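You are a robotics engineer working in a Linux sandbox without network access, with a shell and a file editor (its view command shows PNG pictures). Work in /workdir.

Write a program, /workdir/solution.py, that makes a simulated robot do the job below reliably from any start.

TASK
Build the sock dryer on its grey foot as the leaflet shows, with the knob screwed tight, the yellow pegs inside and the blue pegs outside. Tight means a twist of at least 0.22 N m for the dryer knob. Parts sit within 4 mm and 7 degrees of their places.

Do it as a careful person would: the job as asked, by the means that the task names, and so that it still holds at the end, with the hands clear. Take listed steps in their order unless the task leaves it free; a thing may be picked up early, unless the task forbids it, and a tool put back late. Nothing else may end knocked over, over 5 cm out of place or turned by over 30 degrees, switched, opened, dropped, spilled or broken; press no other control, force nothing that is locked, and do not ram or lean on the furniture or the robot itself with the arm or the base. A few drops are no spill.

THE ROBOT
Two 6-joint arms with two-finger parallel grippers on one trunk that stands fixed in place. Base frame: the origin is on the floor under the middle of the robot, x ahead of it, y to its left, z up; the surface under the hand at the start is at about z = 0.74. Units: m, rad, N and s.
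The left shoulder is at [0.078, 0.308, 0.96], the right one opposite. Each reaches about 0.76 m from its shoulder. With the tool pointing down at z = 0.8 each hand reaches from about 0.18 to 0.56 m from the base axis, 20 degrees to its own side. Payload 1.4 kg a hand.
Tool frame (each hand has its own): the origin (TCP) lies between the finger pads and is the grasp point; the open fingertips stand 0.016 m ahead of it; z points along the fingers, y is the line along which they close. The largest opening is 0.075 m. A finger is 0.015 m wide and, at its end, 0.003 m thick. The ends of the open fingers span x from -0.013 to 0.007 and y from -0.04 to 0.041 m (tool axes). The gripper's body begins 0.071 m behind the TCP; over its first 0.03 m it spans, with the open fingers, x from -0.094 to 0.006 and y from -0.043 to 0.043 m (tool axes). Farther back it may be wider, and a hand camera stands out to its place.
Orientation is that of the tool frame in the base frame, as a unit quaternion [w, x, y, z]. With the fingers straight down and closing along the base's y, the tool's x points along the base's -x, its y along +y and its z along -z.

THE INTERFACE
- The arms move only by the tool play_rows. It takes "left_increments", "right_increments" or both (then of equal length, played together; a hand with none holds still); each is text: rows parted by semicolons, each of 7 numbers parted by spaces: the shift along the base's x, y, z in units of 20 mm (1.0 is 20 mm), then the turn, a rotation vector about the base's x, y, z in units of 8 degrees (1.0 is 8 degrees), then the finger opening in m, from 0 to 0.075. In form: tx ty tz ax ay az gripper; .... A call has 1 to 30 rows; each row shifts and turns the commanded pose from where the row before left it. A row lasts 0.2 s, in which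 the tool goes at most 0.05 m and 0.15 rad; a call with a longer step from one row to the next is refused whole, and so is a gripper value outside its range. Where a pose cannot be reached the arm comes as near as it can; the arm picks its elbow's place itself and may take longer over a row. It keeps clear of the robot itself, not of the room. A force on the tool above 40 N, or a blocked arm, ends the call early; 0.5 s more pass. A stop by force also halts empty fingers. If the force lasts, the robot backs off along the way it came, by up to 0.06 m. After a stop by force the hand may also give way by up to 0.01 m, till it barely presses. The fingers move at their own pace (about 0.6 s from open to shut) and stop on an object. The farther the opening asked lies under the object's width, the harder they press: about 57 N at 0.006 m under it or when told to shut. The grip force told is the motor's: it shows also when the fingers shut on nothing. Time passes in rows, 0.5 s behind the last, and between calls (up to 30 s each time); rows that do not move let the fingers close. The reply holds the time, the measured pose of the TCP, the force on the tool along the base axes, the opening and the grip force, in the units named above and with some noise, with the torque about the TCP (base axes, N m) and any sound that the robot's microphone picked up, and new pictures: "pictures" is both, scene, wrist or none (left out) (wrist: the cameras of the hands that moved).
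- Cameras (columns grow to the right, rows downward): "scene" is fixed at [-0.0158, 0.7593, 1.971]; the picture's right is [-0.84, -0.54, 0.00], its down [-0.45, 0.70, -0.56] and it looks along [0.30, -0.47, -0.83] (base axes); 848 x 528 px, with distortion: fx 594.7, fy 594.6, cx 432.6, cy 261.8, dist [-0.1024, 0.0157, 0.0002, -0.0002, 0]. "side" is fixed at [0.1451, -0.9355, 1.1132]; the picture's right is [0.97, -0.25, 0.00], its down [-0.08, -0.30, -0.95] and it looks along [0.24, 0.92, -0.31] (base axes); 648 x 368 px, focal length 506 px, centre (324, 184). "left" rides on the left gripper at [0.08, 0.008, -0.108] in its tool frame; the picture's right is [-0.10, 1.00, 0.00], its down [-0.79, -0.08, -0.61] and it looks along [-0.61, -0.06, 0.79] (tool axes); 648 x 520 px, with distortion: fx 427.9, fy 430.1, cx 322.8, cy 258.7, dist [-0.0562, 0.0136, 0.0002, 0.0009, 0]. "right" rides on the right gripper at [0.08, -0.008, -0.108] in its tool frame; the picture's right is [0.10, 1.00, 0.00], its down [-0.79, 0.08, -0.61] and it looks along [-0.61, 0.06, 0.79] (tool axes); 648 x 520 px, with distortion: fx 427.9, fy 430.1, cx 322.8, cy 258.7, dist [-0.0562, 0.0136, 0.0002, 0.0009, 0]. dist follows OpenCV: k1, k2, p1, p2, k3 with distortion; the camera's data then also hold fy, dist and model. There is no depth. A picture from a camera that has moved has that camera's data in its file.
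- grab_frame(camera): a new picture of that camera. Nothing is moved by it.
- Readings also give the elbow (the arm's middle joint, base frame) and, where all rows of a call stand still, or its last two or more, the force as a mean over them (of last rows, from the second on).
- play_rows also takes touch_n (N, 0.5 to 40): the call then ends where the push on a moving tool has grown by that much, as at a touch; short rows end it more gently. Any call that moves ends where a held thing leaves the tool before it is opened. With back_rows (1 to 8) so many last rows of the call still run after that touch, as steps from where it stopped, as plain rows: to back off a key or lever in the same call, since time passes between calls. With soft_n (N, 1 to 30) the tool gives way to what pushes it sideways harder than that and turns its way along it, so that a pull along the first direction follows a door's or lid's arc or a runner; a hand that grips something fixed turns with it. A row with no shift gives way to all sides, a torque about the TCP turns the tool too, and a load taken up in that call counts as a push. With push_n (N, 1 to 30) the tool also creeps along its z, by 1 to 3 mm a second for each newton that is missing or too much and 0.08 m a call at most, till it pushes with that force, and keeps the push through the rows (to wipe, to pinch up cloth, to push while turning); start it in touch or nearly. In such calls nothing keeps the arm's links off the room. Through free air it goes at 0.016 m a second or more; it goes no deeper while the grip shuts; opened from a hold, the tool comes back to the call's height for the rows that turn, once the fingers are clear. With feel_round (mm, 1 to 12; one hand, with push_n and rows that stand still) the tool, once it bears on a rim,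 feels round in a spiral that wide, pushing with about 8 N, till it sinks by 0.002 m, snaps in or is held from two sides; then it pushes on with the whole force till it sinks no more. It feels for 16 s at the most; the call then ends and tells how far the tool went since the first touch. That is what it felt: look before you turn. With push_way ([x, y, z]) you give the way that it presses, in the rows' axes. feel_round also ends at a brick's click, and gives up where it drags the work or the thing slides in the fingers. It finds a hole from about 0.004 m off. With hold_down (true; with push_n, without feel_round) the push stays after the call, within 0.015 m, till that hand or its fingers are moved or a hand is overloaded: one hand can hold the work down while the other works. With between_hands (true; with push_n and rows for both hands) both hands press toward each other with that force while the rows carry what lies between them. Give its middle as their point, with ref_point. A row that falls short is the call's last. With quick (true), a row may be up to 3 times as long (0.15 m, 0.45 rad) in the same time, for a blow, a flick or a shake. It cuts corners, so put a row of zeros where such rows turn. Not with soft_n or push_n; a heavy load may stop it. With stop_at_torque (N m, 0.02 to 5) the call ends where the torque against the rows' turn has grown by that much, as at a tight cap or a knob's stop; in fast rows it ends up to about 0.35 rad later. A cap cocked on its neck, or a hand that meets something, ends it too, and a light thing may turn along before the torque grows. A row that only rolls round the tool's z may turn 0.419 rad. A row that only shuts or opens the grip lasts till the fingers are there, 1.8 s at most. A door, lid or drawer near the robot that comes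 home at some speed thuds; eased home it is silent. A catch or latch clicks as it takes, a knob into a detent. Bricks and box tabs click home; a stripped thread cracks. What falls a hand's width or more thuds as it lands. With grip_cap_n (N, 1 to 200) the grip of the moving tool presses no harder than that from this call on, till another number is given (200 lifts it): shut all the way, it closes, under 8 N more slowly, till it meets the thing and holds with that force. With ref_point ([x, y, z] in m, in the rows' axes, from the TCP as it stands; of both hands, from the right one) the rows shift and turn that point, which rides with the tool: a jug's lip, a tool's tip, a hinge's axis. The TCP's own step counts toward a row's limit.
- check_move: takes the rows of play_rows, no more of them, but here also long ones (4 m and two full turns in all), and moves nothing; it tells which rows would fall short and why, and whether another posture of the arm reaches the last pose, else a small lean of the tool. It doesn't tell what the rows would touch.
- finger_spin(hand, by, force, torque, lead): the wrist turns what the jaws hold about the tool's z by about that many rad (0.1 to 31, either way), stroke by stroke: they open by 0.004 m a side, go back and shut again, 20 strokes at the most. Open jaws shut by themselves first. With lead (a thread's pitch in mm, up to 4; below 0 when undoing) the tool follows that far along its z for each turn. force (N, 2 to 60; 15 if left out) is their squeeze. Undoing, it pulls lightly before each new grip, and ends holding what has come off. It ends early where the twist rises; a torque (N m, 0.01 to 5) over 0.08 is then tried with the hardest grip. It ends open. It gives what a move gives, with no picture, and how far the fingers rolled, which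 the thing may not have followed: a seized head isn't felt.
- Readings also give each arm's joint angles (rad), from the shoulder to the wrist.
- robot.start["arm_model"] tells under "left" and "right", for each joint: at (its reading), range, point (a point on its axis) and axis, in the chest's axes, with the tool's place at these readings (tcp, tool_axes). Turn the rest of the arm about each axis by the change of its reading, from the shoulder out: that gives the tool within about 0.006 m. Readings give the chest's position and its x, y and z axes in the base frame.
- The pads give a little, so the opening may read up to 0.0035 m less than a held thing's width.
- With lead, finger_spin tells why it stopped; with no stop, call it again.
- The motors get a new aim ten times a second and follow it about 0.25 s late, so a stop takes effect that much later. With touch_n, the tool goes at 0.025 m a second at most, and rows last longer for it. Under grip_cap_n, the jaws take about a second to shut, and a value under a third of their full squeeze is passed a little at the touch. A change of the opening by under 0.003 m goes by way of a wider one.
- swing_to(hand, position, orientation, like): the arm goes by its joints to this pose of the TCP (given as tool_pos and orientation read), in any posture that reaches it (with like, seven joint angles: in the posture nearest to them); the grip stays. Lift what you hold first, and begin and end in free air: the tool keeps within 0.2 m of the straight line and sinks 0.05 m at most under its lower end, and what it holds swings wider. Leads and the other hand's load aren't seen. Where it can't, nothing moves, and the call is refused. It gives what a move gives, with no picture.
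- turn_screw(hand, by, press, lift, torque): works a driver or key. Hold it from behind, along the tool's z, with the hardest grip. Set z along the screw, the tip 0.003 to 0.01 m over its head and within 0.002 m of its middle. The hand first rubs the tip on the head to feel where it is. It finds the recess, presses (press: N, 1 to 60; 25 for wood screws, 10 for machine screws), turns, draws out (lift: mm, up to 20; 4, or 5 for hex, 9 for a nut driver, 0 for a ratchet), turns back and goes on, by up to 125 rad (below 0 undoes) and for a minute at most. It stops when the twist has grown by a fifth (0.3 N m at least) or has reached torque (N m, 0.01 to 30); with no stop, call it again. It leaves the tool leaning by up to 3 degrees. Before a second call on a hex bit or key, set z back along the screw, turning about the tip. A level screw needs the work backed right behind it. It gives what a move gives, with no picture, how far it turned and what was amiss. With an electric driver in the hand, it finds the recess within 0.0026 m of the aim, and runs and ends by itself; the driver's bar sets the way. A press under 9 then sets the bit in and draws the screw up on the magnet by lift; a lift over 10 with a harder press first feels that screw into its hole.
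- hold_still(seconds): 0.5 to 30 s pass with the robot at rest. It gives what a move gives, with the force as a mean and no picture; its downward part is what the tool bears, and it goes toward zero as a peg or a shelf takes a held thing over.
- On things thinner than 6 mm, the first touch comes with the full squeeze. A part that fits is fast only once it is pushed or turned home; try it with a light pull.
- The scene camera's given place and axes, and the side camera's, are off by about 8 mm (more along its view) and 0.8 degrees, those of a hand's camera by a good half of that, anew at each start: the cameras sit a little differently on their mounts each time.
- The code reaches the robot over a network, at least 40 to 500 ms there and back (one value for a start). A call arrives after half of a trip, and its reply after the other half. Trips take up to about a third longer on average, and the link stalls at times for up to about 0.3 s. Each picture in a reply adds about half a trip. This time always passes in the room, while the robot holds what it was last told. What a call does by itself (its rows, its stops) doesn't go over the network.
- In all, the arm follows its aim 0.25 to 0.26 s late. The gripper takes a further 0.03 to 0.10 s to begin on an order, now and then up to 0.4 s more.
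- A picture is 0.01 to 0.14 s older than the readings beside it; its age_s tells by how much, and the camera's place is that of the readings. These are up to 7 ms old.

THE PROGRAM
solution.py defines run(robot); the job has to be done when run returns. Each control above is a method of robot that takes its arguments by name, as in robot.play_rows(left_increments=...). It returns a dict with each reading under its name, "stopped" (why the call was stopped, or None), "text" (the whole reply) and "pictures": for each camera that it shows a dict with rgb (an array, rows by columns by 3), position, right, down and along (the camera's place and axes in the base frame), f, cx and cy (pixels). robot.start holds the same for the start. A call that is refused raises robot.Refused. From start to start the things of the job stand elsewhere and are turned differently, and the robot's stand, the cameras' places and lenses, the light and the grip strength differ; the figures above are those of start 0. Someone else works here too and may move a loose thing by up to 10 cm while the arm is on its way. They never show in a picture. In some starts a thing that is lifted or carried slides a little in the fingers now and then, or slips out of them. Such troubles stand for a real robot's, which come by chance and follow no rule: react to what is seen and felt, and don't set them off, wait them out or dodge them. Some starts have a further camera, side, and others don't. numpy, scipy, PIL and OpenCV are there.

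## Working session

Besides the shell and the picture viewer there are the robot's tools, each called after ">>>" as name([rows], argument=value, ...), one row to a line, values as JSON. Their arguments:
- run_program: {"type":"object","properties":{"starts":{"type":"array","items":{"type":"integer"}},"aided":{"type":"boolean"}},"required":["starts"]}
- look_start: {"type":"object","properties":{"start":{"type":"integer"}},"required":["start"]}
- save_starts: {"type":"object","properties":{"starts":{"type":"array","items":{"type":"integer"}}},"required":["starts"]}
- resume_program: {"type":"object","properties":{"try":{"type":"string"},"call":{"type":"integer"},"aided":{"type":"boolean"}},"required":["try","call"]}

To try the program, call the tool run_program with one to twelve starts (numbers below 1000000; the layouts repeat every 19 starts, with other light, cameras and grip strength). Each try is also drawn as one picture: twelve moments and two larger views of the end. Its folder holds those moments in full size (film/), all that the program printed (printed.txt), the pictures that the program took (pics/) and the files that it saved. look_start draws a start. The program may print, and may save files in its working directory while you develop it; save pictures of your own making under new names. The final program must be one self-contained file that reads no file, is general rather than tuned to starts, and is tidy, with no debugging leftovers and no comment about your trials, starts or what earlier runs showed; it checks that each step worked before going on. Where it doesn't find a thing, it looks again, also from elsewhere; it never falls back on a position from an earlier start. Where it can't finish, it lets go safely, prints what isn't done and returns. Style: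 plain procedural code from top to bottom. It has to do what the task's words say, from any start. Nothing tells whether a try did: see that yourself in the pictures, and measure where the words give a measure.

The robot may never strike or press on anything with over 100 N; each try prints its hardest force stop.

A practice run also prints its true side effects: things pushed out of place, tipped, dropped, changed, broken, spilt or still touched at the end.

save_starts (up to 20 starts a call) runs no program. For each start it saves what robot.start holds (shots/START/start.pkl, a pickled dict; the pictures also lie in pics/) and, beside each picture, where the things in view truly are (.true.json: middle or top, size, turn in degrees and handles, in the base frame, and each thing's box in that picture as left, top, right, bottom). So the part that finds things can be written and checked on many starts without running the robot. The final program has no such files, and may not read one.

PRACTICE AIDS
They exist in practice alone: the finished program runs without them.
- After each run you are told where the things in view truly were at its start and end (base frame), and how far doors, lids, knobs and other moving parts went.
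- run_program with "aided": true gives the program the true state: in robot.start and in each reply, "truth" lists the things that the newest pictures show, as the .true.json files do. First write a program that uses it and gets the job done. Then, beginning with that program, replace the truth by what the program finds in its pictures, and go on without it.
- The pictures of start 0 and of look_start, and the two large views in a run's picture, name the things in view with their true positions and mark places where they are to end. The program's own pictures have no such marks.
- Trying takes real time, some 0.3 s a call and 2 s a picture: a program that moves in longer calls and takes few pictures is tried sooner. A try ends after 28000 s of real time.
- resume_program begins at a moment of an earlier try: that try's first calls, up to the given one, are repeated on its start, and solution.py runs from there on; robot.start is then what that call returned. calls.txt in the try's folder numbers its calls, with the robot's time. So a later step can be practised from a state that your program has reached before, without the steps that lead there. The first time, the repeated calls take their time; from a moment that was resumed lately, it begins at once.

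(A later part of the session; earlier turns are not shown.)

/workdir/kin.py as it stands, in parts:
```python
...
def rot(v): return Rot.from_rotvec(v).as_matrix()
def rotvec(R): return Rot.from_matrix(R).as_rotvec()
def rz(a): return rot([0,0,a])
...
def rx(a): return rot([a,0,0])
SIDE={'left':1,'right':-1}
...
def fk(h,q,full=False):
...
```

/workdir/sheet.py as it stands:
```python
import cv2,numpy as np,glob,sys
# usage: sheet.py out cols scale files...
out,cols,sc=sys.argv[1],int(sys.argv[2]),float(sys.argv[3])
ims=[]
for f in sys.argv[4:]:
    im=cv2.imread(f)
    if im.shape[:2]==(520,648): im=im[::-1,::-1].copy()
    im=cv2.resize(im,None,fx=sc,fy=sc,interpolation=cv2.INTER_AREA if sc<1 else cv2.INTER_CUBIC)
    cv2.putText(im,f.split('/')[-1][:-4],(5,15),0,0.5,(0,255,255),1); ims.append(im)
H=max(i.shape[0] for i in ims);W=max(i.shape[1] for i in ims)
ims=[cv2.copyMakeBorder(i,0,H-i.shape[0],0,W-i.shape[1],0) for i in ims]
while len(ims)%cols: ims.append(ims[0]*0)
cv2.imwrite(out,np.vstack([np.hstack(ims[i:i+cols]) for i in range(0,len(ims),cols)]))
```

View /workdir/v/a.png

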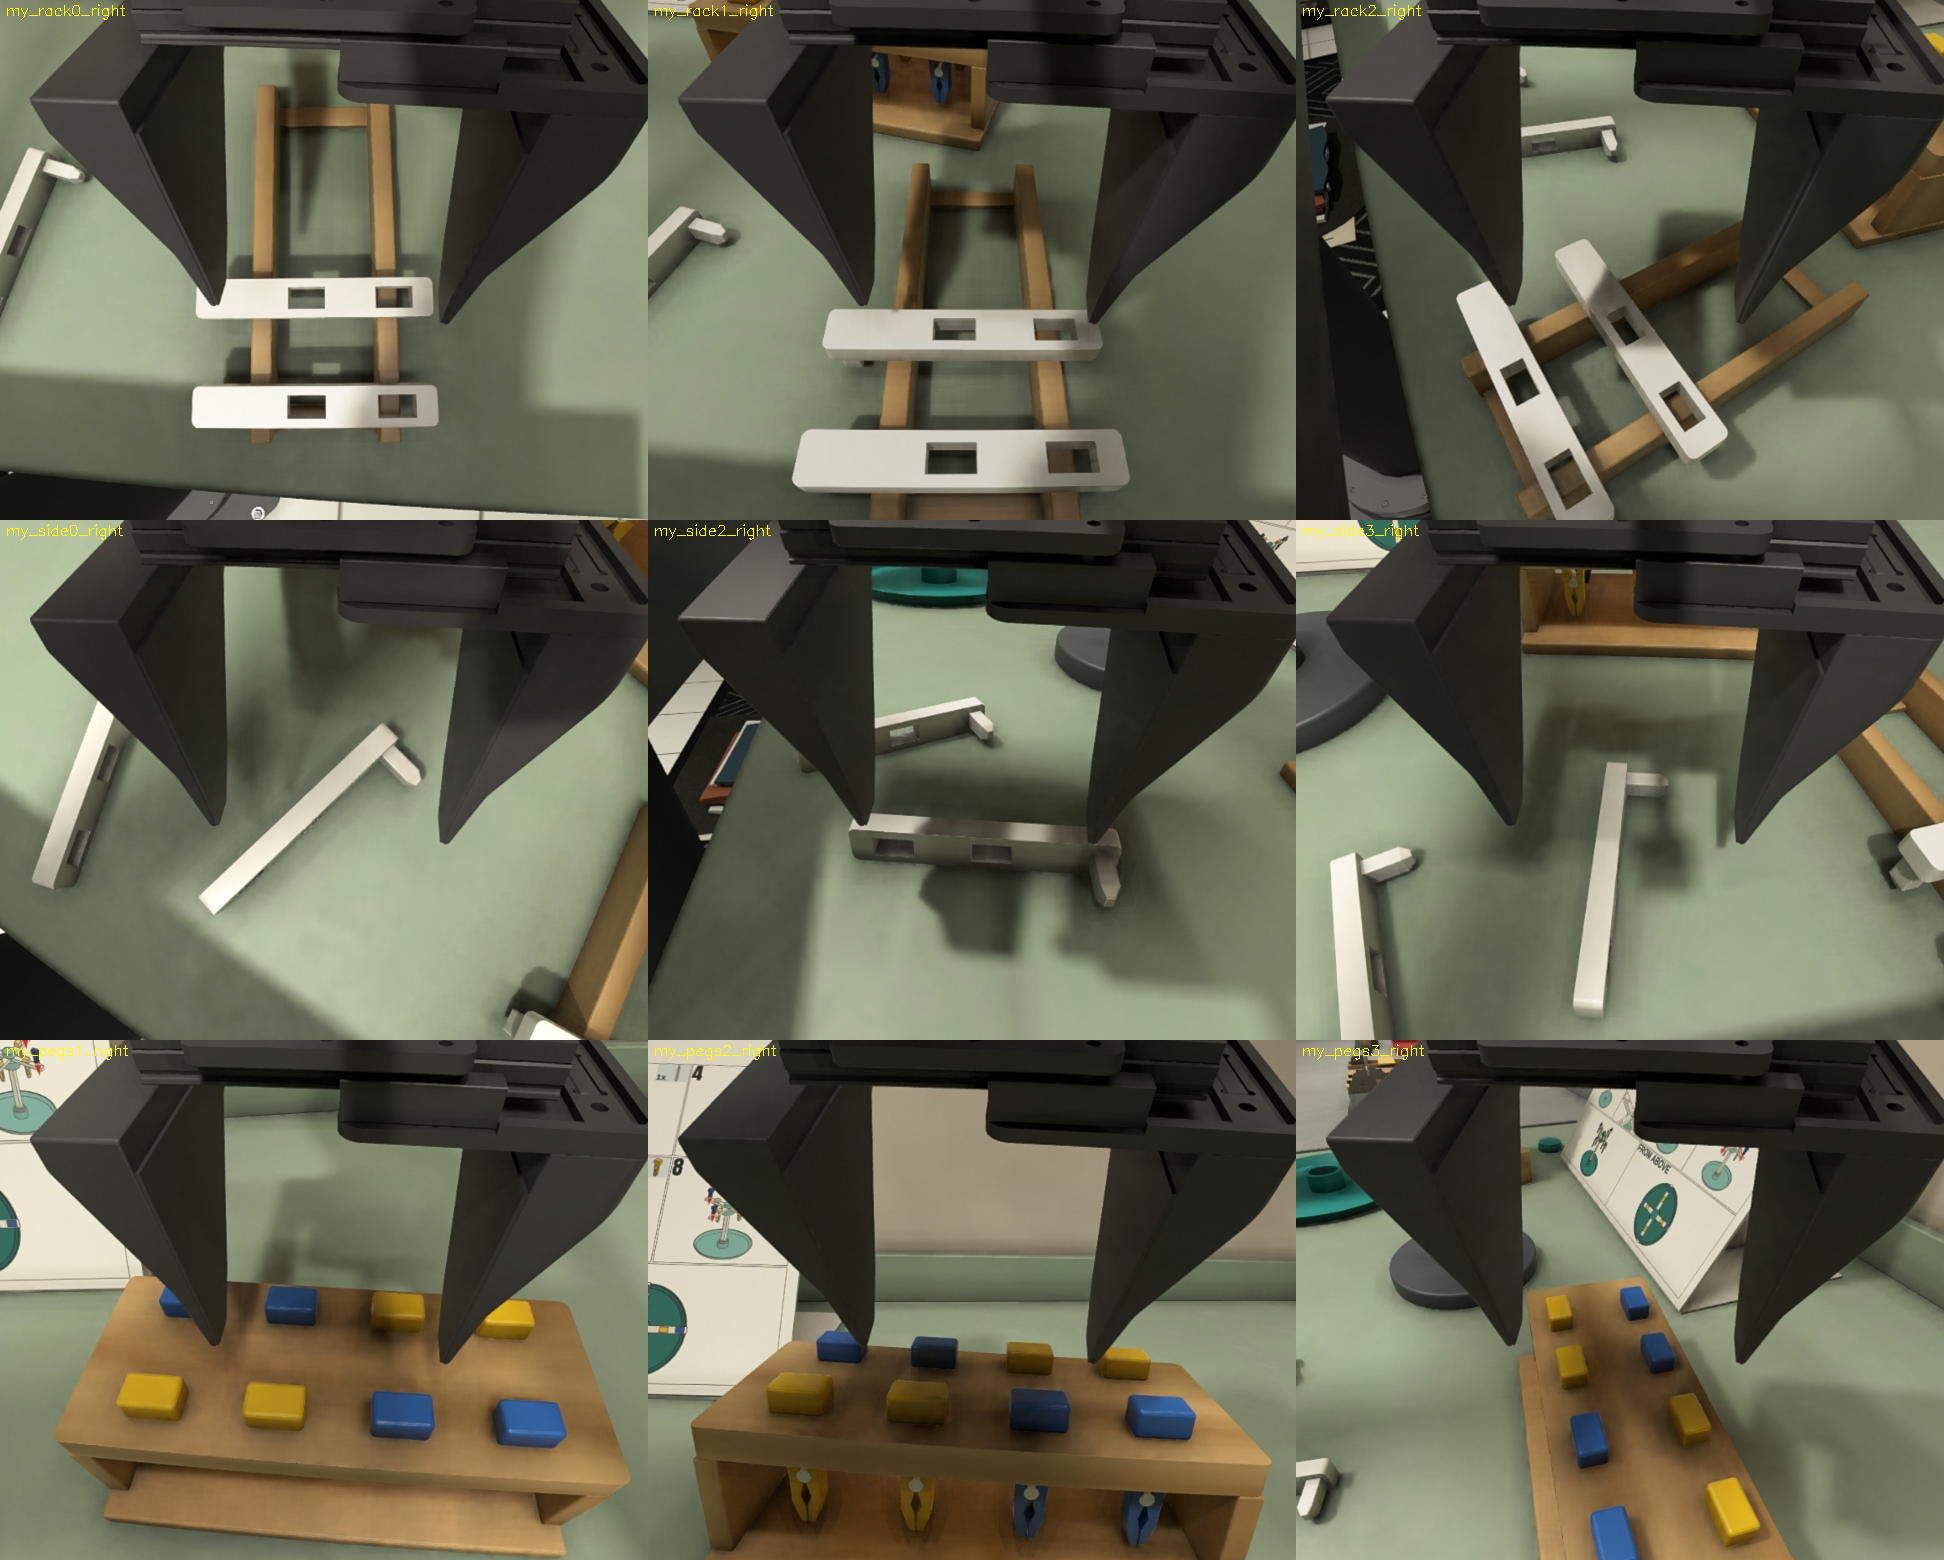

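```bash
cd /workdir/runs/005_start2; python3 -c "
import cv2,numpy as np
def c(f,x,y,w,h,s):
    im=cv2.imread(f)[::-1,::-1][y:y+h,x:x+w]
    im=(255*(im/255.)**0.7).astype(np.uint8)
    return cv2.resize(im,(480,400),interpolation=cv2.INTER_CUBIC)
a=[c('my_side3_right.png',280,220,108,90,4),c('my_side2_right.png',390,295,120,100,4),c('my_postt2_left.png',230,220,180,150,4),c('my_knob2_left.png',245,280,120,100,4),
c('my_pegs2_right.png',300,335,216,180,4),c('my_hub1_left.png',235,215,180,150,4),c('my_foot3_left.png',270,295,144,120,4),c('my_postu0_left.png',250,305,132,110,4)]
cv2.imwrite('/workdir/v/a.png',np.vstack([np.hstack(a[:4]),np.hstack(a[4:])]))"; ls -la --time-style=full-iso . | head -8
```

```text
total 47408
drwxr-xr-x 4 agent agent     4096 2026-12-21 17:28:20.951587556 +0000 .
drwxr-xr-x 6 agent agent     4096 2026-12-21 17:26:51.027585422 +0000 ..
-rw-r--r-- 1 agent agent      869 1970-01-01 00:00:00.000000000 +0000 calls.txt
drwxr-xr-x 2 agent agent     4096 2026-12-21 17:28:20.935587556 +0000 film
-rw-r--r-- 1 agent agent  1365461 1970-01-01 00:00:00.000000000 +0000 film.png
-rw-r--r-- 1 agent agent 34484672 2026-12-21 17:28:11.159587324 +0000 log.pkl
-rw-r--r-- 1 agent agent   371206 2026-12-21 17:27:05.747585772 +0000 my_dish0_left.png
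```

View /workdir/v/a.png

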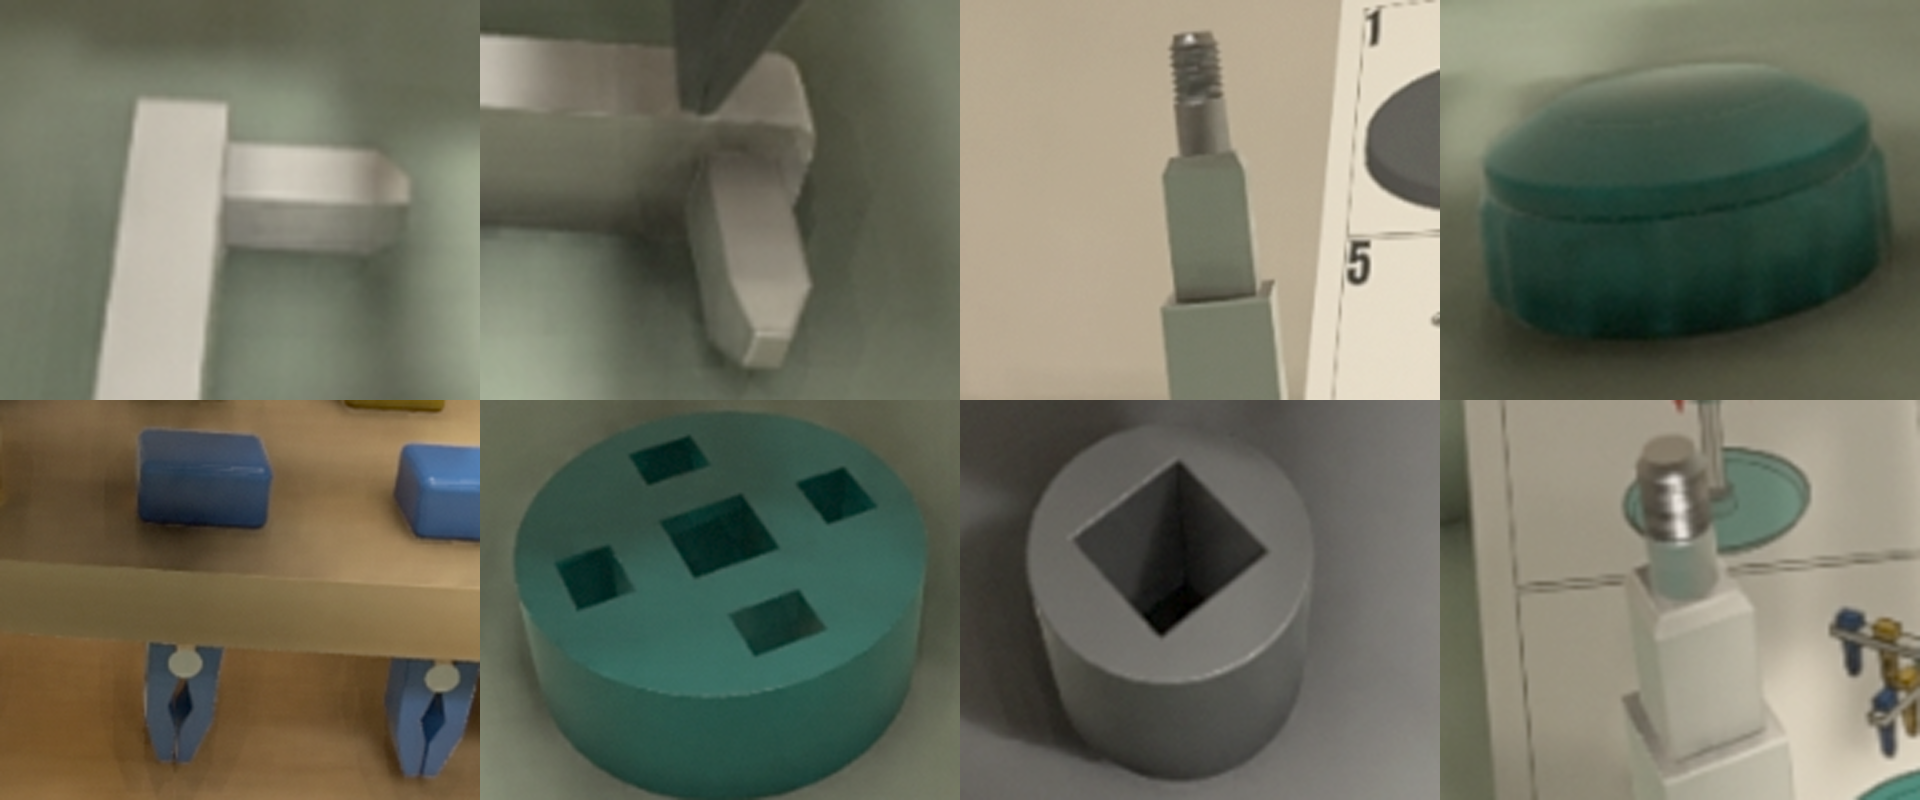

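```bash
cd /workdir; cat > eng.py <<'E'
import numpy as np, cv2
from kin import *
def pose(R=np.eye(3),p=(0,0,0)):
    T=np.eye(4);T[:3,:3]=R;T[:3,3]=p;return T
def inv(T): return pose(T[:3,:3].T,-T[:3,:3].T@T[:3,3])
def xf(T,P): return np.asarray(P)@T[:3,:3].T+T[:3,3]
def delta(x): return pose(rot(x[3:]),x[:3])
def twist(T): return np.r_[T[:3,3],rotvec(T[:3,:3])]
def unit(v): v=np.asarray(v,float); return v/np.maximum(np.linalg.norm(v,axis=-1,keepdims=True),1e-12)
def campose_of(p):
    return pose(Rot.from_matrix(np.array([p['right'],p['down'],p['along']]).T).as_matrix(),p['position'])
def project(p,X):
    z=np.maximum(X[...,2],1e-4);x=X[...,0]/z;y=X[...,1]/z
    k1,k2,p1,p2,_=p.get('dist',(0,)*5);r2=np.minimum(x*x+y*y,2.0);s=1+k1*r2+k2*r2*r2
    return np.stack([p['f']*(x*s+2*p1*x*y+p2*(r2+2*x*x))+p['cx'],p.get('fy',p['f'])*(y*s+p1*(r2+2*y*y)+2*p2*x*y)+p['cy']],-1)
def rays(p,uv):
    K=np.array([[p['f'],0,p['cx']],[0,p.get('fy',p['f']),p['cy']],[0,0,1.]])
    n=cv2.undistortPoints(np.array(uv,float).reshape(-1,1,2),K,np.array(p.get('dist',np.zeros(5)),float)).reshape(-1,2)
    return np.c_[n,np.ones(len(n))]
# edge rows: P(3) T(3) A(3) B(3) rad  kind(0 convex,1 round side,2 concave) id
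UP=np.array([0,0,1.])
def line(a,b,A,B,rad=0,kind=0,n=None,gap=2.5):
    a,b=np.array(a,float),np.array(b,float);L=np.linalg.norm(b-a)
    n=n or max(2,int(round(L/gap)))
    s=(np.arange(n)+.5)/n
    m=min(1.0/L,0.2);s=m+(1-2*m)*s
    return np.c_[a+s[:,None]*(b-a),np.tile(np.r_[unit(b-a),unit(A),unit(B),rad,kind],(n,1))]
def circle(r,z,A,B,n,rad=0,kind=0):
    a=(np.arange(n)+.5)*2*np.pi/n;o=np.c_[np.cos(a),np.sin(a),0*a]
    return np.c_[o*r+UP*z,-o[:,1],o[:,0],0*a,unit(o*A[0]+UP*A[1]),unit(o*B[0]+UP*B[1]),0*a+rad,0*a+kind]
def sides(r,z0,z1,n):
    return np.vstack([line([0,0,z0],[0,0,z1],[s,0,0],[s,0,0],r,1,n) for s in(1,-1)])
CORN=np.array([[1,1],[-1,1],[-1,-1],[1,-1.]]);FACE=np.array([[0,1,0],[-1,0,0],[0,-1,0],[1,0,0.]])
def rect(c,hx,hy,z): return np.c_[CORN*[hx,hy]+c,[z]*4]
def hole(c,hx,hy,z,up=1,n=5):
    q=rect(c,hx,hy,z);return np.vstack([line(q[i],q[(i+1)%4],UP*up,-FACE[i],n=n) for i in range(4)])
def stack(c,levels,rad=0,ends=(0,0),ns=None,gap=2.5):
    """rectangular sections (hx,hy,z) from the bottom up; ends: 0 convex, 2 concave, None left out"""
    Q=[rect(c,hx-rad,hy-rad,z) for hx,hy,z in levels];out=[]
    N=[[unit(np.cross(Q[k][(i+1)%4]-Q[k][i],Q[k+1][i]-Q[k][i])) for i in range(4)] for k in range(len(Q)-1)]
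    for i in range(4):
        j=(i+1)%4
        for k in range(len(N)):
            out.append(line(Q[k][i],Q[k+1][i],N[k][i],N[k][i-1],rad,n=ns and ns[2][k],gap=gap))
        for e,k,s in((ends[0],0,-1),(ends[1],-1,1)):
            if e is not None:
                d=-UP*s*rad*(e==0)
                out.append(line(Q[k][i]+d,Q[k][j]+d,N[k][i],UP*s*(1 if e==0 else -1),rad,e,n=ns and ns[i%2],gap=gap))
    return np.vstack(out)
def hull(P):
    from scipy.spatial import ConvexHull
    return np.unique(ConvexHull(np.array(P,float)).equations.round(6),axis=0)
def box(c,hx,hy,z0,z1): return hull(np.r_[rect(c,hx,hy,z0),rect(c,hx,hy,z1)])
def drum(r,z0,z1,n=20):
    a=np.arange(n)*2*np.pi/n;return hull(np.vstack([np.c_[r*np.cos(a),r*np.sin(a),0*a+z] for z in(z0,z1)]))
def part(edges,solids):
    E=np.vstack([np.c_[e,np.full(len(e),i)] for i,e in enumerate(edges)]);E[:,[0,1,2,12]]/=1000
    return dict(E=E,solids=[s*[1,1,1,.001] for s in solids])
def hidden(c,X,solids,grow=-0.0003):
    d=X-c;out=np.zeros(len(X),bool);L=np.linalg.norm(d,axis=1)
    for s in solids:
        a=s[:,:3]@c+s[:,3]-grow;b=d@s[:,:3].T
        b=np.where(np.abs(b)<1e-12,1e-12,b);t=-a/b
        t0=np.where(b<0,t,0).max(1);t1=np.where(b>0,t,9).min(1)
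        out|=(t0<t1)&(t0<1-0.001/L)&(t1>0)
    return out
def contour(m,T):
    """visible edge points of model m, T: part in camera"""
    E=m['E'];c=inv(T)[:3,3];P,Tn,A,B,rad,kind=E[:,:3],E[:,3:6],E[:,6:9],E[:,9:12],E[:,12],E[:,13]
    v=unit(c-P);a=(A*v).sum(1);b=(B*v).sum(1)
    n=unit(np.cross(Tn,v));sg=np.where(kind==1,A[:,0],np.sign((n*(A+B)).sum(1)));n=n*sg[:,None]
    w=unit(v-Tn*(v*Tn).sum(1)[:,None]);s=np.clip(rad/np.maximum(((c-P)*w).sum(1),1e-4),0,.9)[:,None]
    crease=(a>0)&(b>0)&(kind!=1)
    X=P+rad[:,None]*np.where(crease[:,None],unit(A+B),n*np.sqrt(1-s*s)+w*s)
    ok=(kind==1)|np.where(crease,np.minimum(a,b)>0.15,(np.maximum(a,b)>0.05)&(kind==0))
    ok&=np.abs((v*Tn).sum(1))<0.97
    return X,Tn,n,crease,ok,c
def prep(p):
    if 'lab' not in p:
        g=np.sqrt(p['rgb'].astype(np.float32)/255+0.01)*100
        l=g.mean(2);p['lab']=cv2.GaussianBlur(np.dstack([l,1.5*(g[...,0]-g[...,1]),1.5*((g[...,0]+g[...,1])/2-g[...,2])]),(0,0),0.6)
    return p['lab']
def visible(p,m,T,others=()):
    X,Tn,n,crease,ok,c=contour(m,T)
    Xc=xf(T,X);uv=project(p,Xc);H,W=p['rgb'].shape[:2]
    ok&=(Xc[:,2]>0.02)&(uv[:,0]>3)&(uv[:,0]<W-4)&(uv[:,1]>3)&(uv[:,1]<H-4)
    i=np.nonzero(ok)[0];i=i[~hidden(c,X[i],m['solids'])]
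    for m2,T2,grow in others:
        Ti=inv(T2);i=i[~hidden(Ti[:3,3],xf(Ti,Xc[i]),m2['solids'],grow)]
    if 'mask' in p: i=i[~p['mask'][uv[i,1].round().astype(int),uv[i,0].round().astype(int)]]
    t=unit(project(p,xf(T,X[i]+1e-4*Tn[i]))-uv[i]);nn=np.c_[t[:,1],-t[:,0]]
    nn*=np.where(((project(p,xf(T,X[i]+1e-4*n[i]))-uv[i])*nn).sum(1)<0,-1,1)[:,None]
    return i,X[i],uv[i],nn,crease[i]
def profiles(p,uv,nn,L):
    s=np.arange(-L-1.5,L+1.6,0.5);t=np.c_[-nn[:,1],nn[:,0]];acc=0
    for k in(-1.5,0,1.5):
        q=(uv[:,None]+k*t[:,None]+s[None,:,None]*nn[:,None]).astype(np.float32)
        acc=acc+cv2.remap(prep(p),q[...,0],q[...,1],cv2.INTER_LINEAR,borderMode=cv2.BORDER_REPLICATE)/3
    return s[1:-1],np.linalg.norm(acc[:,2:]-acc[:,:-2],axis=2)
def measure(p,uv,nn,L):
    s,g=profiles(p,uv,nn,L)
    peak=(g[:,1:-1]>=g[:,2:])&(g[:,1:-1]>g[:,:-2])
    sc=np.where(peak,np.sqrt(g[:,1:-1])*np.exp(-0.5*(s[1:-1]/(0.6*L))**2),0)
    k=sc.argmax(1)+1;r=np.arange(len(k));a,b,c=g[r,k-1],g[r,k],g[r,k+1]
    d=s[k]+0.5*0.5*(a-c)/np.minimum(a-2*b+c,-1e-6)
    w=np.clip((b-0.5)/2.0,0,1)*(sc.max(1)>0)
    return np.where(w>0,d,0),w
def fit(x,views,prior,spans=(8,6,4,3,2,2),sigma=0.7):
    """views(x) -> list of (pic, model, T, others)"""
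    x=np.array(x,float);I=np.eye(len(x))*1e-6
    for L in spans:
        V=views(x);obs=[]
        for p,m,T,oth in V:
            i,X,uv,nn,cr=visible(p,m,T,oth)
            d,w=measure(p,uv,nn,L) if len(i) else (np.zeros(0),np.zeros(0))
            obs.append((X,uv+nn*d[:,None],nn,w*np.where(cr,0.6,1),i))
        res=lambda x:np.concatenate([((project(v[0],xf(v[2],o[0]))-o[1])*o[2]).sum(1) for v,o in zip(views(x),obs)])
        w0=np.concatenate([o[3] for o in obs]);r=res(x);q=prior(x)
        J=np.array([(res(x+e)-r)/1e-6 for e in I]).T;Q=np.array([(prior(x+e)-q)/1e-6 for e in I]).T
        dx=np.zeros(len(x))
        for it in range(4):
            w=w0/(1+((r+J@dx)/(0.25*L))**2)**(1 if it<2 else 2)/sigma**2/4
            H=J.T@(J*w[:,None])+Q.T@Q+np.eye(len(x))*1e-3
            dx=-np.linalg.solve(H,J.T@(w*r)+Q.T@q)
        x=x+dx
    r=res(x);good=(np.abs(r)<1.0)&(w0>0.15)
    return x,dict(good=good.sum(),n=len(r),rms=np.sqrt((r[good]**2).mean()) if good.any() else 9,cov=np.linalg.inv(H),obs=obs,r=r,w=w0)
def coarse(p,m,Ts,R,others=()):
    """best image shift within R px for each candidate pose"""
    if 'dirs' not in p:
        lab=cv2.GaussianBlur(prep(p),(0,0),0.8);gx=cv2.Sobel(lab,-1,1,0,scale=1/8);gy=cv2.Sobel(lab,-1,0,1,scale=1/8);D=[]
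        tot=np.sqrt((gx*gx+gy*gy).sum(2))
        for a in np.arange(12)*np.pi/12:
            g=np.linalg.norm(gx*np.float32(np.cos(a))+gy*np.float32(np.sin(a)),axis=2)
            g=(g/(tot+1e-3))**8*tot/(tot+1.0)
            if 'mask' in p: g[p['mask']]=0.2
            D.append(np.pad(cv2.GaussianBlur(g,(0,0),1.0),100))
        p['dirs']=D
    best=(-1,)
    for T in Ts:
        i,X,uv,nn,cr=visible(p,m,T,others)
        if len(i)<10: continue
        k=np.round(np.arctan2(nn[:,1],nn[:,0])*12/np.pi).astype(int)%12;u=uv.round().astype(int)+100
        S=sum(p['dirs'][a][y-R:y+R+1,x-R:x+R+1] for a,(x,y) in zip(k,u))/(len(i)+10)
        y,x=np.unravel_index(S.argmax(),S.shape)
        if S[y,x]>best[0]:
            c=xf(T,X.mean(0));c2=rays(p,project(p,c)+[x-R,y-R])[0]*c[2]
            best=(S[y,x],pose(p=c2-c)@T)
    return best
def draw(p,items,sc=2,flip=True):
    im=cv2.resize((255*(p['rgb'][...,::-1]/255.)**0.75).astype(np.uint8),None,fx=sc,fy=sc,interpolation=cv2.INTER_CUBIC)
    for m,T,oth in items:
        i,X,uv,nn,cr=visible(p,m,T,oth)
        for u,c in zip(uv,cr): cv2.circle(im,tuple((((u+.5)*sc-.5)*16).astype(int)),14,(0,200,255) if c else (0,0,255),-1,cv2.LINE_AA,4)
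    return im
E
cat > models.py <<'E'
from eng import *
DIM=dict(
foot=dict(R=70,h=16,rb=17,H=52,s=8.5,e=1.5),
dish=dict(R=118.5,Ri=116,hr=18,Rf=106,hf=3,ro=24,ri=18,H=26),
hub=dict(R=28,H=22,c=6.3,pr=18.5,px=4.6,py=4.6),
arm=dict(x0=-8,x1=101,w=9,t=10,a=4,b=4,L=20,c=4,tip=2,s1=46,s2=85,sx=8.5,sy=5,e=3),
post=dict(w=8,h1=178,nw=6,h2=196,c=2,ct=4.8,sr=3.3,H=214),
peg=dict(hx=11,hy=7,h=10,e=1.5,bx=7.5,by=4,L=54,c=14,tx=3.5,ty=3),
knob=dict(R=20,h=11,R2=19.3,h2=13.5,H=16),
)
def foot(R,h,rb,H,s,e):
    return part([circle(R-e,h-e,(1,0),(0,1),90,e),circle(R,0,(1,0),(0,-1),90),circle(rb,H,(1,0),(0,1),40),sides(rb,h,H,10),circle(rb,h,(1,0),(0,1),30,kind=2),hole((0,0),s,s,H,n=7)],[drum(R-e,0,h),drum(rb,h,H)])
def dish(R,Ri,hr,Rf,hf,ro,ri,H):
    return part([circle(R,hr,(1,-.6),(0,1),140),circle(Ri,hr,(-1,.6),(0,1),100),circle(Rf,hf,(-1,.6),(0,1),100,kind=2),circle(ro,H,(1,0),(0,1),50),circle(ri,H,(-1,0),(0,1),40),circle(ro,hf,(1,0),(0,1),40,kind=2),sides(ro,hf,H,6)],[drum(ro,hf,H)])
def hub(R,H,c,pr,px,py):
    return part([circle(R,H,(1,0),(0,1),60),circle(R,0,(1,0),(0,-1),60),sides(R,0,H,8),hole((0,0),c,c,H)]+[hole((s*pr,0),px,py,H,n=4) for s in(1,-1)]+[hole((0,s*pr),py,px,H,n=4) for s in(1,-1)],[drum(R,0,H)])
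def arm(x0,x1,w,t,a,b,L,c,tip,s1,s2,sx,sy,e):
    ed=[]
    for z,u in((0,-1),(t,1)):
        for s in(1,-1): ed.append(line([x0+e,s*w,z],[x1-e,s*w,z],UP*u,[0,s,0],n=30))
        for x,s in((x0,-1),(x1,1)): ed.append(line([x,-w+e,z],[x,w-e,z],UP*u,[s,0,0],n=5))
        ed+=[hole((k,0),sx,sy,z,u) for k in(s1,s2)]
    for x,s in((x0+e,-1),(x1-e,1)):
        for k in(1,-1): ed.append(line([x,k*(w-e),0],[x,k*(w-e),t],[s,0,0],[0,k,0],e,n=4))
    ed.append(stack((0,0),[(tip,tip,-L),(a,b,c-L),(a,b,0)],ends=(0,None),ns=(2,2,(2,6))))
    return part(ed,[box(((x0+x1)/2,0),(x1-x0)/2-1,w,0,t),box((0,0),a,b,c-L,0)])
def post(w,h1,nw,h2,c,ct,sr,H):
    return part([stack((0,0),[(w,w,0),(w,w,h1)],ns=(5,5,(50,))),stack((0,0),[(nw,nw,h1),(nw,nw,h2-c),(ct,ct,h2)],ends=(None,0),ns=(4,4,(6,1))),sides(sr,h2,H,7),circle(sr-.5,H,(1,0),(0,1),8)],[box((0,0),w,w,0,h1),box((0,0),nw,nw,h1,h2-c),drum(sr,h2,H)])
def peghead(hx,hy,h,e,**k):
    return part([stack((0,0),[(hx,hy,0),(hx,hy,h)],e,ns=(8,5,(4,)))],[box((0,0),hx-e/2,hy-e/2,e/2,h-e/2)])
def knob(R,h,R2,h2,H):
    return part([circle(R,0,(1,0),(0,-1),50),sides(R,0,h,4),circle(R2,h2,(1,0),(.3,1),50)],[drum(R2,0,h2)])
BUILD=dict(foot=foot,dish=dish,hub=hub,arm=arm,post=post,peg=peghead,knob=knob)
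def build(n,**kw): return BUILD[n](**{**DIM[n],**kw})
def gripmask(pics):
    m=np.max([cv2.GaussianBlur(p['rgb'].max(2),(0,0),1) for p in pics],0)
    sd=np.min([p['rgb'].max(2) for p in pics],0)
    return m
E
cat > cal1.py <<'E'
from models import *
import pickle
np.set_printoptions(precision=2,suppress=True,linewidth=200)
log=pickle.load(open('runs/005_start2/log.pkl','rb'))
pics={r['tag']:(r['pictures'][r['h']],r) for r in log if r['tag']}
for h in SIDE:
    ps=[p for p,r in pics.values() if r['h']==h]
    m=np.percentile([p['rgb'].max(2) for p in ps],80,axis=0)
    mask=cv2.dilate(cv2.morphologyEx((m<88).astype(np.uint8),cv2.MORPH_OPEN,np.ones((5,5))),np.ones((9,9)))>0
    cv2.imwrite(f'v/mask_{h}.png',np.hstack([m.astype(np.uint8),mask.astype(np.uint8)*255]))
    for p in ps: p['mask']=mask
rad=np.radians
def P(p,yaw,R=np.eye(3)): return pose(rz(rad(yaw))@R,p)
def armpose(c,yaw,R=np.eye(3)): return P(c,yaw,R)@pose(p=[-0.0465,0,0.005])
W=dict(foot=[('foot',P([.455,.058,.74],142))],dish=[('dish',P([.318,.337,.74],0))],hub=[('hub',P([.501,.397,.74],36))],
 post=[('post',P([.539,.274,.748],-75))],rack=[('arm',armpose([.22,-.305,.759],-86)),('arm',armpose([.268,-.301,.759],-86))],
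 side=[('arm',armpose([.285,-.141,.749],167,rx(-np.pi/2))),('arm',armpose([.257,-.049,.749],-162,rx(-np.pi/2)))],
 pegs=[('peg',P([x,y,.81],-102)) for x,y in[(.487,-.135),(.534,-.145),(.477,-.18),(.524,-.19),(.515,-.235),(.468,-.225),(.506,-.28),(.459,-.27)]])
if __name__=='__main__':
  ims=[];out={}
  for tag,(p,r) in pics.items():
    k=[k for k in W if tag.startswith(k)]
    if not k: continue
    items=W[k[0]];C=campose_of(p);h=r['h']
    ms=[build(n) for n,_ in items]
    B=items[0][1]
    big=dict(E=np.vstack([np.c_[xf(inv(B)@T,m['E'][:,:3]),m['E'][:,3:6]@(inv(B)@T)[:3,:3].T,m['E'][:,6:9]@(inv(B)@T)[:3,:3].T,m['E'][:,9:12]@(inv(B)@T)[:3,:3].T,m['E'][:,12:]] for m,(n,T) in zip(ms,items)]),solids=ms[0]['solids'])
    cen=xf(B,big['E'][:,:3].mean(0))
    cands=[inv(C)@pose(p=cen+d*unit(cen-C[:3,3]))@pose(rot(rad([a,b,c])))@pose(p=-cen)@B for a in(-4,0,4) for b in(-4,0,4) for c in(-3,0,3) for d in(-.006,0,.006)]
    s,T0=coarse(p,big,cands,60)
    C0=B@inv(T0)
    piv=pose(p=cen)
    cam=lambda x:piv@delta(x)@inv(piv)@C0
    x,info=fit(np.zeros(6),lambda x:[(p,m,inv(cam(x))@T,()) for m,(n,T) in zip(ms,items)],lambda x:x/[.02,.02,.02,.1,.1,.1],spans=(8,8,6,6,4,4,3,3))
    q=np.delete(r[h+'_joint angles'],2);Tr=pose(fk(h,q)[1],r[h+'_tool_pos'])
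    Tt=cam(x)@inv(C)@Tr
    print('%-7s'%tag,'%.2f'%s,info['good'],info['n'],'%.2f'%info['rms'],'dTCP',(Tt[:3,3]-Tr[:3,3])*1000,'dcam',(cam(x)[:3,3]-C[:3,3])*1000,'rot world',np.degrees(rotvec(Tt[:3,:3]@Tr[:3,:3].T)),'tool',np.degrees(rotvec(Tr[:3,:3].T@Tt[:3,:3])))
    out[tag]=cam(x)
    cv2.imwrite(f'v/fit_{tag}.png',draw(p,[(m,inv(cam(x))@T,()) for m,(n,T) in zip(ms,items)])[::-1,::-1])
  pickle.dump(out,open('cal1.pkl','wb'))
E
time python3 cal1.py; python3 sheet.py v/a.png 3 0.5 v/fit_{foot2,dish3,hub1,postt2,rack2,side2}.png
```

```text
foot0   0.45 119 136 0.31 dTCP [ 0.02 -5.79 -6.35] dcam [ -4.87 -10.75  -7.45] rot world [ 2.01 -2.21  1.03] tool [-2.85 -0.91 -1.01]
foot2   0.45 101 134 0.37 dTCP [ 1.47 -5.26 -4.55] dcam [ -3.25 -12.53  -4.81] rot world [ 2.94 -1.98  2.26] tool [-4.14 -0.28 -0.65]
foot3   0.45 117 130 0.36 dTCP [ 1.89 -2.25 -5.31] dcam [-1.16 -5.33 -3.74] rot world [ 2.   -2.82 -1.64] tool [-3.32  0.89  1.68]
foot4   0.42 126 141 0.41 dTCP [-1.35 -5.59 -7.81] dcam [ -4.53  -7.12 -10.3 ] rot world [ 1.5  -1.64 -0.91] tool [-1.21 -1.88  0.88]
dish0   0.54 191 304 0.42 dTCP [-5.71 -2.78 -1.29] dcam [-11.11  -9.79  -3.97] rot world [ 1.81 -2.52  2.94] tool [-1.29 -2.53 -3.19]
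dish1   0.44 148 277 0.48 dTCP [-5.    0.35 -2.01] dcam [-10.06   0.2   -3.62] rot world [ 1.04 -2.5  -3.04] tool [-2.02 -2.48  2.51]
dish2   0.45 151 279 0.47 dTCP [-6.11 -1.11  1.13] dcam [-8.89 -4.62 -2.92] rot world [ 2.8  -2.2  -0.02] tool [-2.63 -2.21  0.94]
dish3   0.48 172 303 0.50 dTCP [-4.94 -5.76 -0.21] dcam [-11.49  -6.11  -5.91] rot world [ 2.74 -1.88 -3.03] tool [ 0.2  -3.29  3.06]
hub0    0.63 122 154 0.35 dTCP [-2.79 -1.65 -5.21] dcam [-4.87 -2.08 -6.6 ] rot world [ 1.9  -0.67 -2.64] tool [-1.75 -1.28  2.51]
hub1    0.59 140 165 0.37 dTCP [-2.98 -1.46 -4.66] dcam [-5.46  0.71 -6.63] rot world [ 2.04 -0.69 -3.31] tool [-1.14 -1.33  3.54]
hub2    0.55 115 138 0.31 dTCP [-1.91 -1.5  -1.17] dcam [-2.8  -1.23 -3.52] rot world [ 2.75 -0.32 -1.08] tool [-1.44 -1.23  2.29]
hub3    0.63 121 133 0.36 dTCP [-1.82 -5.39 -4.13] dcam [-4.95 -5.82 -6.57] rot world [ 1.9  -0.28 -2.4 ] tool [-0.77 -1.63  2.5 ]
postb0  0.44 102 128 0.20 dTCP [-1.41 -3.71 -5.75] dcam [-2.72 -3.57 -7.79] rot world [ 2.61 -1.25 -1.76] tool [-1.86 -1.23  2.55]
postb1  0.47 102 110 0.20 dTCP [ -1.04  -0.91 -20.51] dcam [ -0.94  -0.85 -20.13] rot world [ 3.02 -0.02 -0.78] tool [-1.85 -0.02  2.5 ]
postt0  0.38 66 134 0.46 dTCP [-34.87  -3.77 -26.6 ] dcam [-33.15  19.18 -45.45] rot world [-1.13 -7.97 -9.82] tool [ 7.71 -7.91  6.26]
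postt1  0.44 72 90 0.31 dTCP [-0.21 -3.7  -0.45] dcam [-0.86 -5.48 -2.17] rot world [ 3.18 -1.79  0.66] tool [-2.76 -0.93  2.3 ]
postt2  0.51 60 69 0.31 dTCP [-14.85  -7.14  -0.45] dcam [-15.28  -6.27 -11.27] rot world [ 3.77 -3.49 -0.43] tool [-0.89 -4.75  1.8 ]
postu0  0.34 50 149 0.46 dTCP [ -5.07 -11.44 -25.08] dcam [ -2.35   7.92 -25.31] rot world [-0.94  0.03 -8.91] tool [4.7  0.03 7.63]
rack0   0.62 121 170 0.28 dTCP [ 4.3  -1.7  -0.11] dcam [ 1.53  0.08 -0.4 ] rot world [-0.52 -1.09 -1.83] tool [-0.45 -1.09  1.85]
rack1   0.57 245 277 0.26 dTCP [1.25 0.33 2.87] dcam [-1.42  4.48  1.11] rot world [-0.6  -1.29 -2.15] tool [ 0.58 -1.28  2.16]
rack2   0.53 191 229 0.35 dTCP [-0.6  -3.43  3.73] dcam [-4.46 -4.67  1.51] rot world [ 1.31 -0.81 -1.82] tool [ 0.02 -1.53  1.83]
rack3   0.62 181 218 0.30 dTCP [ 3.53 -2.94  1.93] dcam [ 2.81 -0.78  0.28] rot world [-0.42 -1.4  -1.65] tool [-0.99 -1.07  1.66]
side0   0.48 148 215 0.32 dTCP [  6.31 -20.19   1.88] dcam [ -0.34 -18.4    1.32] rot world [-0.62 -2.73 -1.31] tool [ 1.   -2.06  2.08]
side1   0.38 149 192 0.42 dTCP [ -8.14 -17.22   1.13] dcam [-20.78 -13.23   1.79] rot world [-1.57 -4.46 -3.17] tool [4.06 0.44 3.96]
side2   0.36 185 240 0.38 dTCP [-10.79 -19.82   2.94] dcam [-23.98 -15.99   3.93] rot world [-1.33 -3.38 -4.6 ] tool [4.63 0.49 3.55]
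side3   0.39 126 250 0.39 dTCP [ -4.92 -14.47   5.27] dcam [-15.48  -3.67  -4.99] rot world [-4.63 -6.12 -1.68] tool [ 3.22 -6.99  1.58]
side4   0.37 133 184 0.33 dTCP [ -2.68 -19.14   2.84] dcam [ -6.46 -17.05  -1.56] rot world [-0.48 -3.37 -1.19] tool [-2.24 -2.33  1.6 ]
pegs0   0.73 281 352 0.53 dTCP [1.04 4.52 3.42] dcam [-1.52  8.54  1.6 ] rot world [-0.74 -1.3  -1.83] tool [ 0.75 -1.29  1.83]
pegs1   0.66 171 308 0.46 dTCP [1.69 3.81 3.14] dcam [0.85 7.68 2.14] rot world [-0.65 -0.62 -1.85] tool [ 0.56 -0.74  1.83]
pegs2   0.64 221 343 0.48 dTCP [-0.06  2.12  4.99] dcam [0.29 5.99 4.25] rot world [ 0.72 -0.45 -2.  ] tool [ 0.48 -0.29  2.1 ]
pegs3   0.69 262 337 0.49 dTCP [-2.26  1.87  4.52] dcam [-4.37  4.11  5.84] rot world [-0.51  0.56 -1.77] tool [0.24 0.73 1.76]
real	0m19.018s
user	0m17.252s
sys	0m1.761s
```

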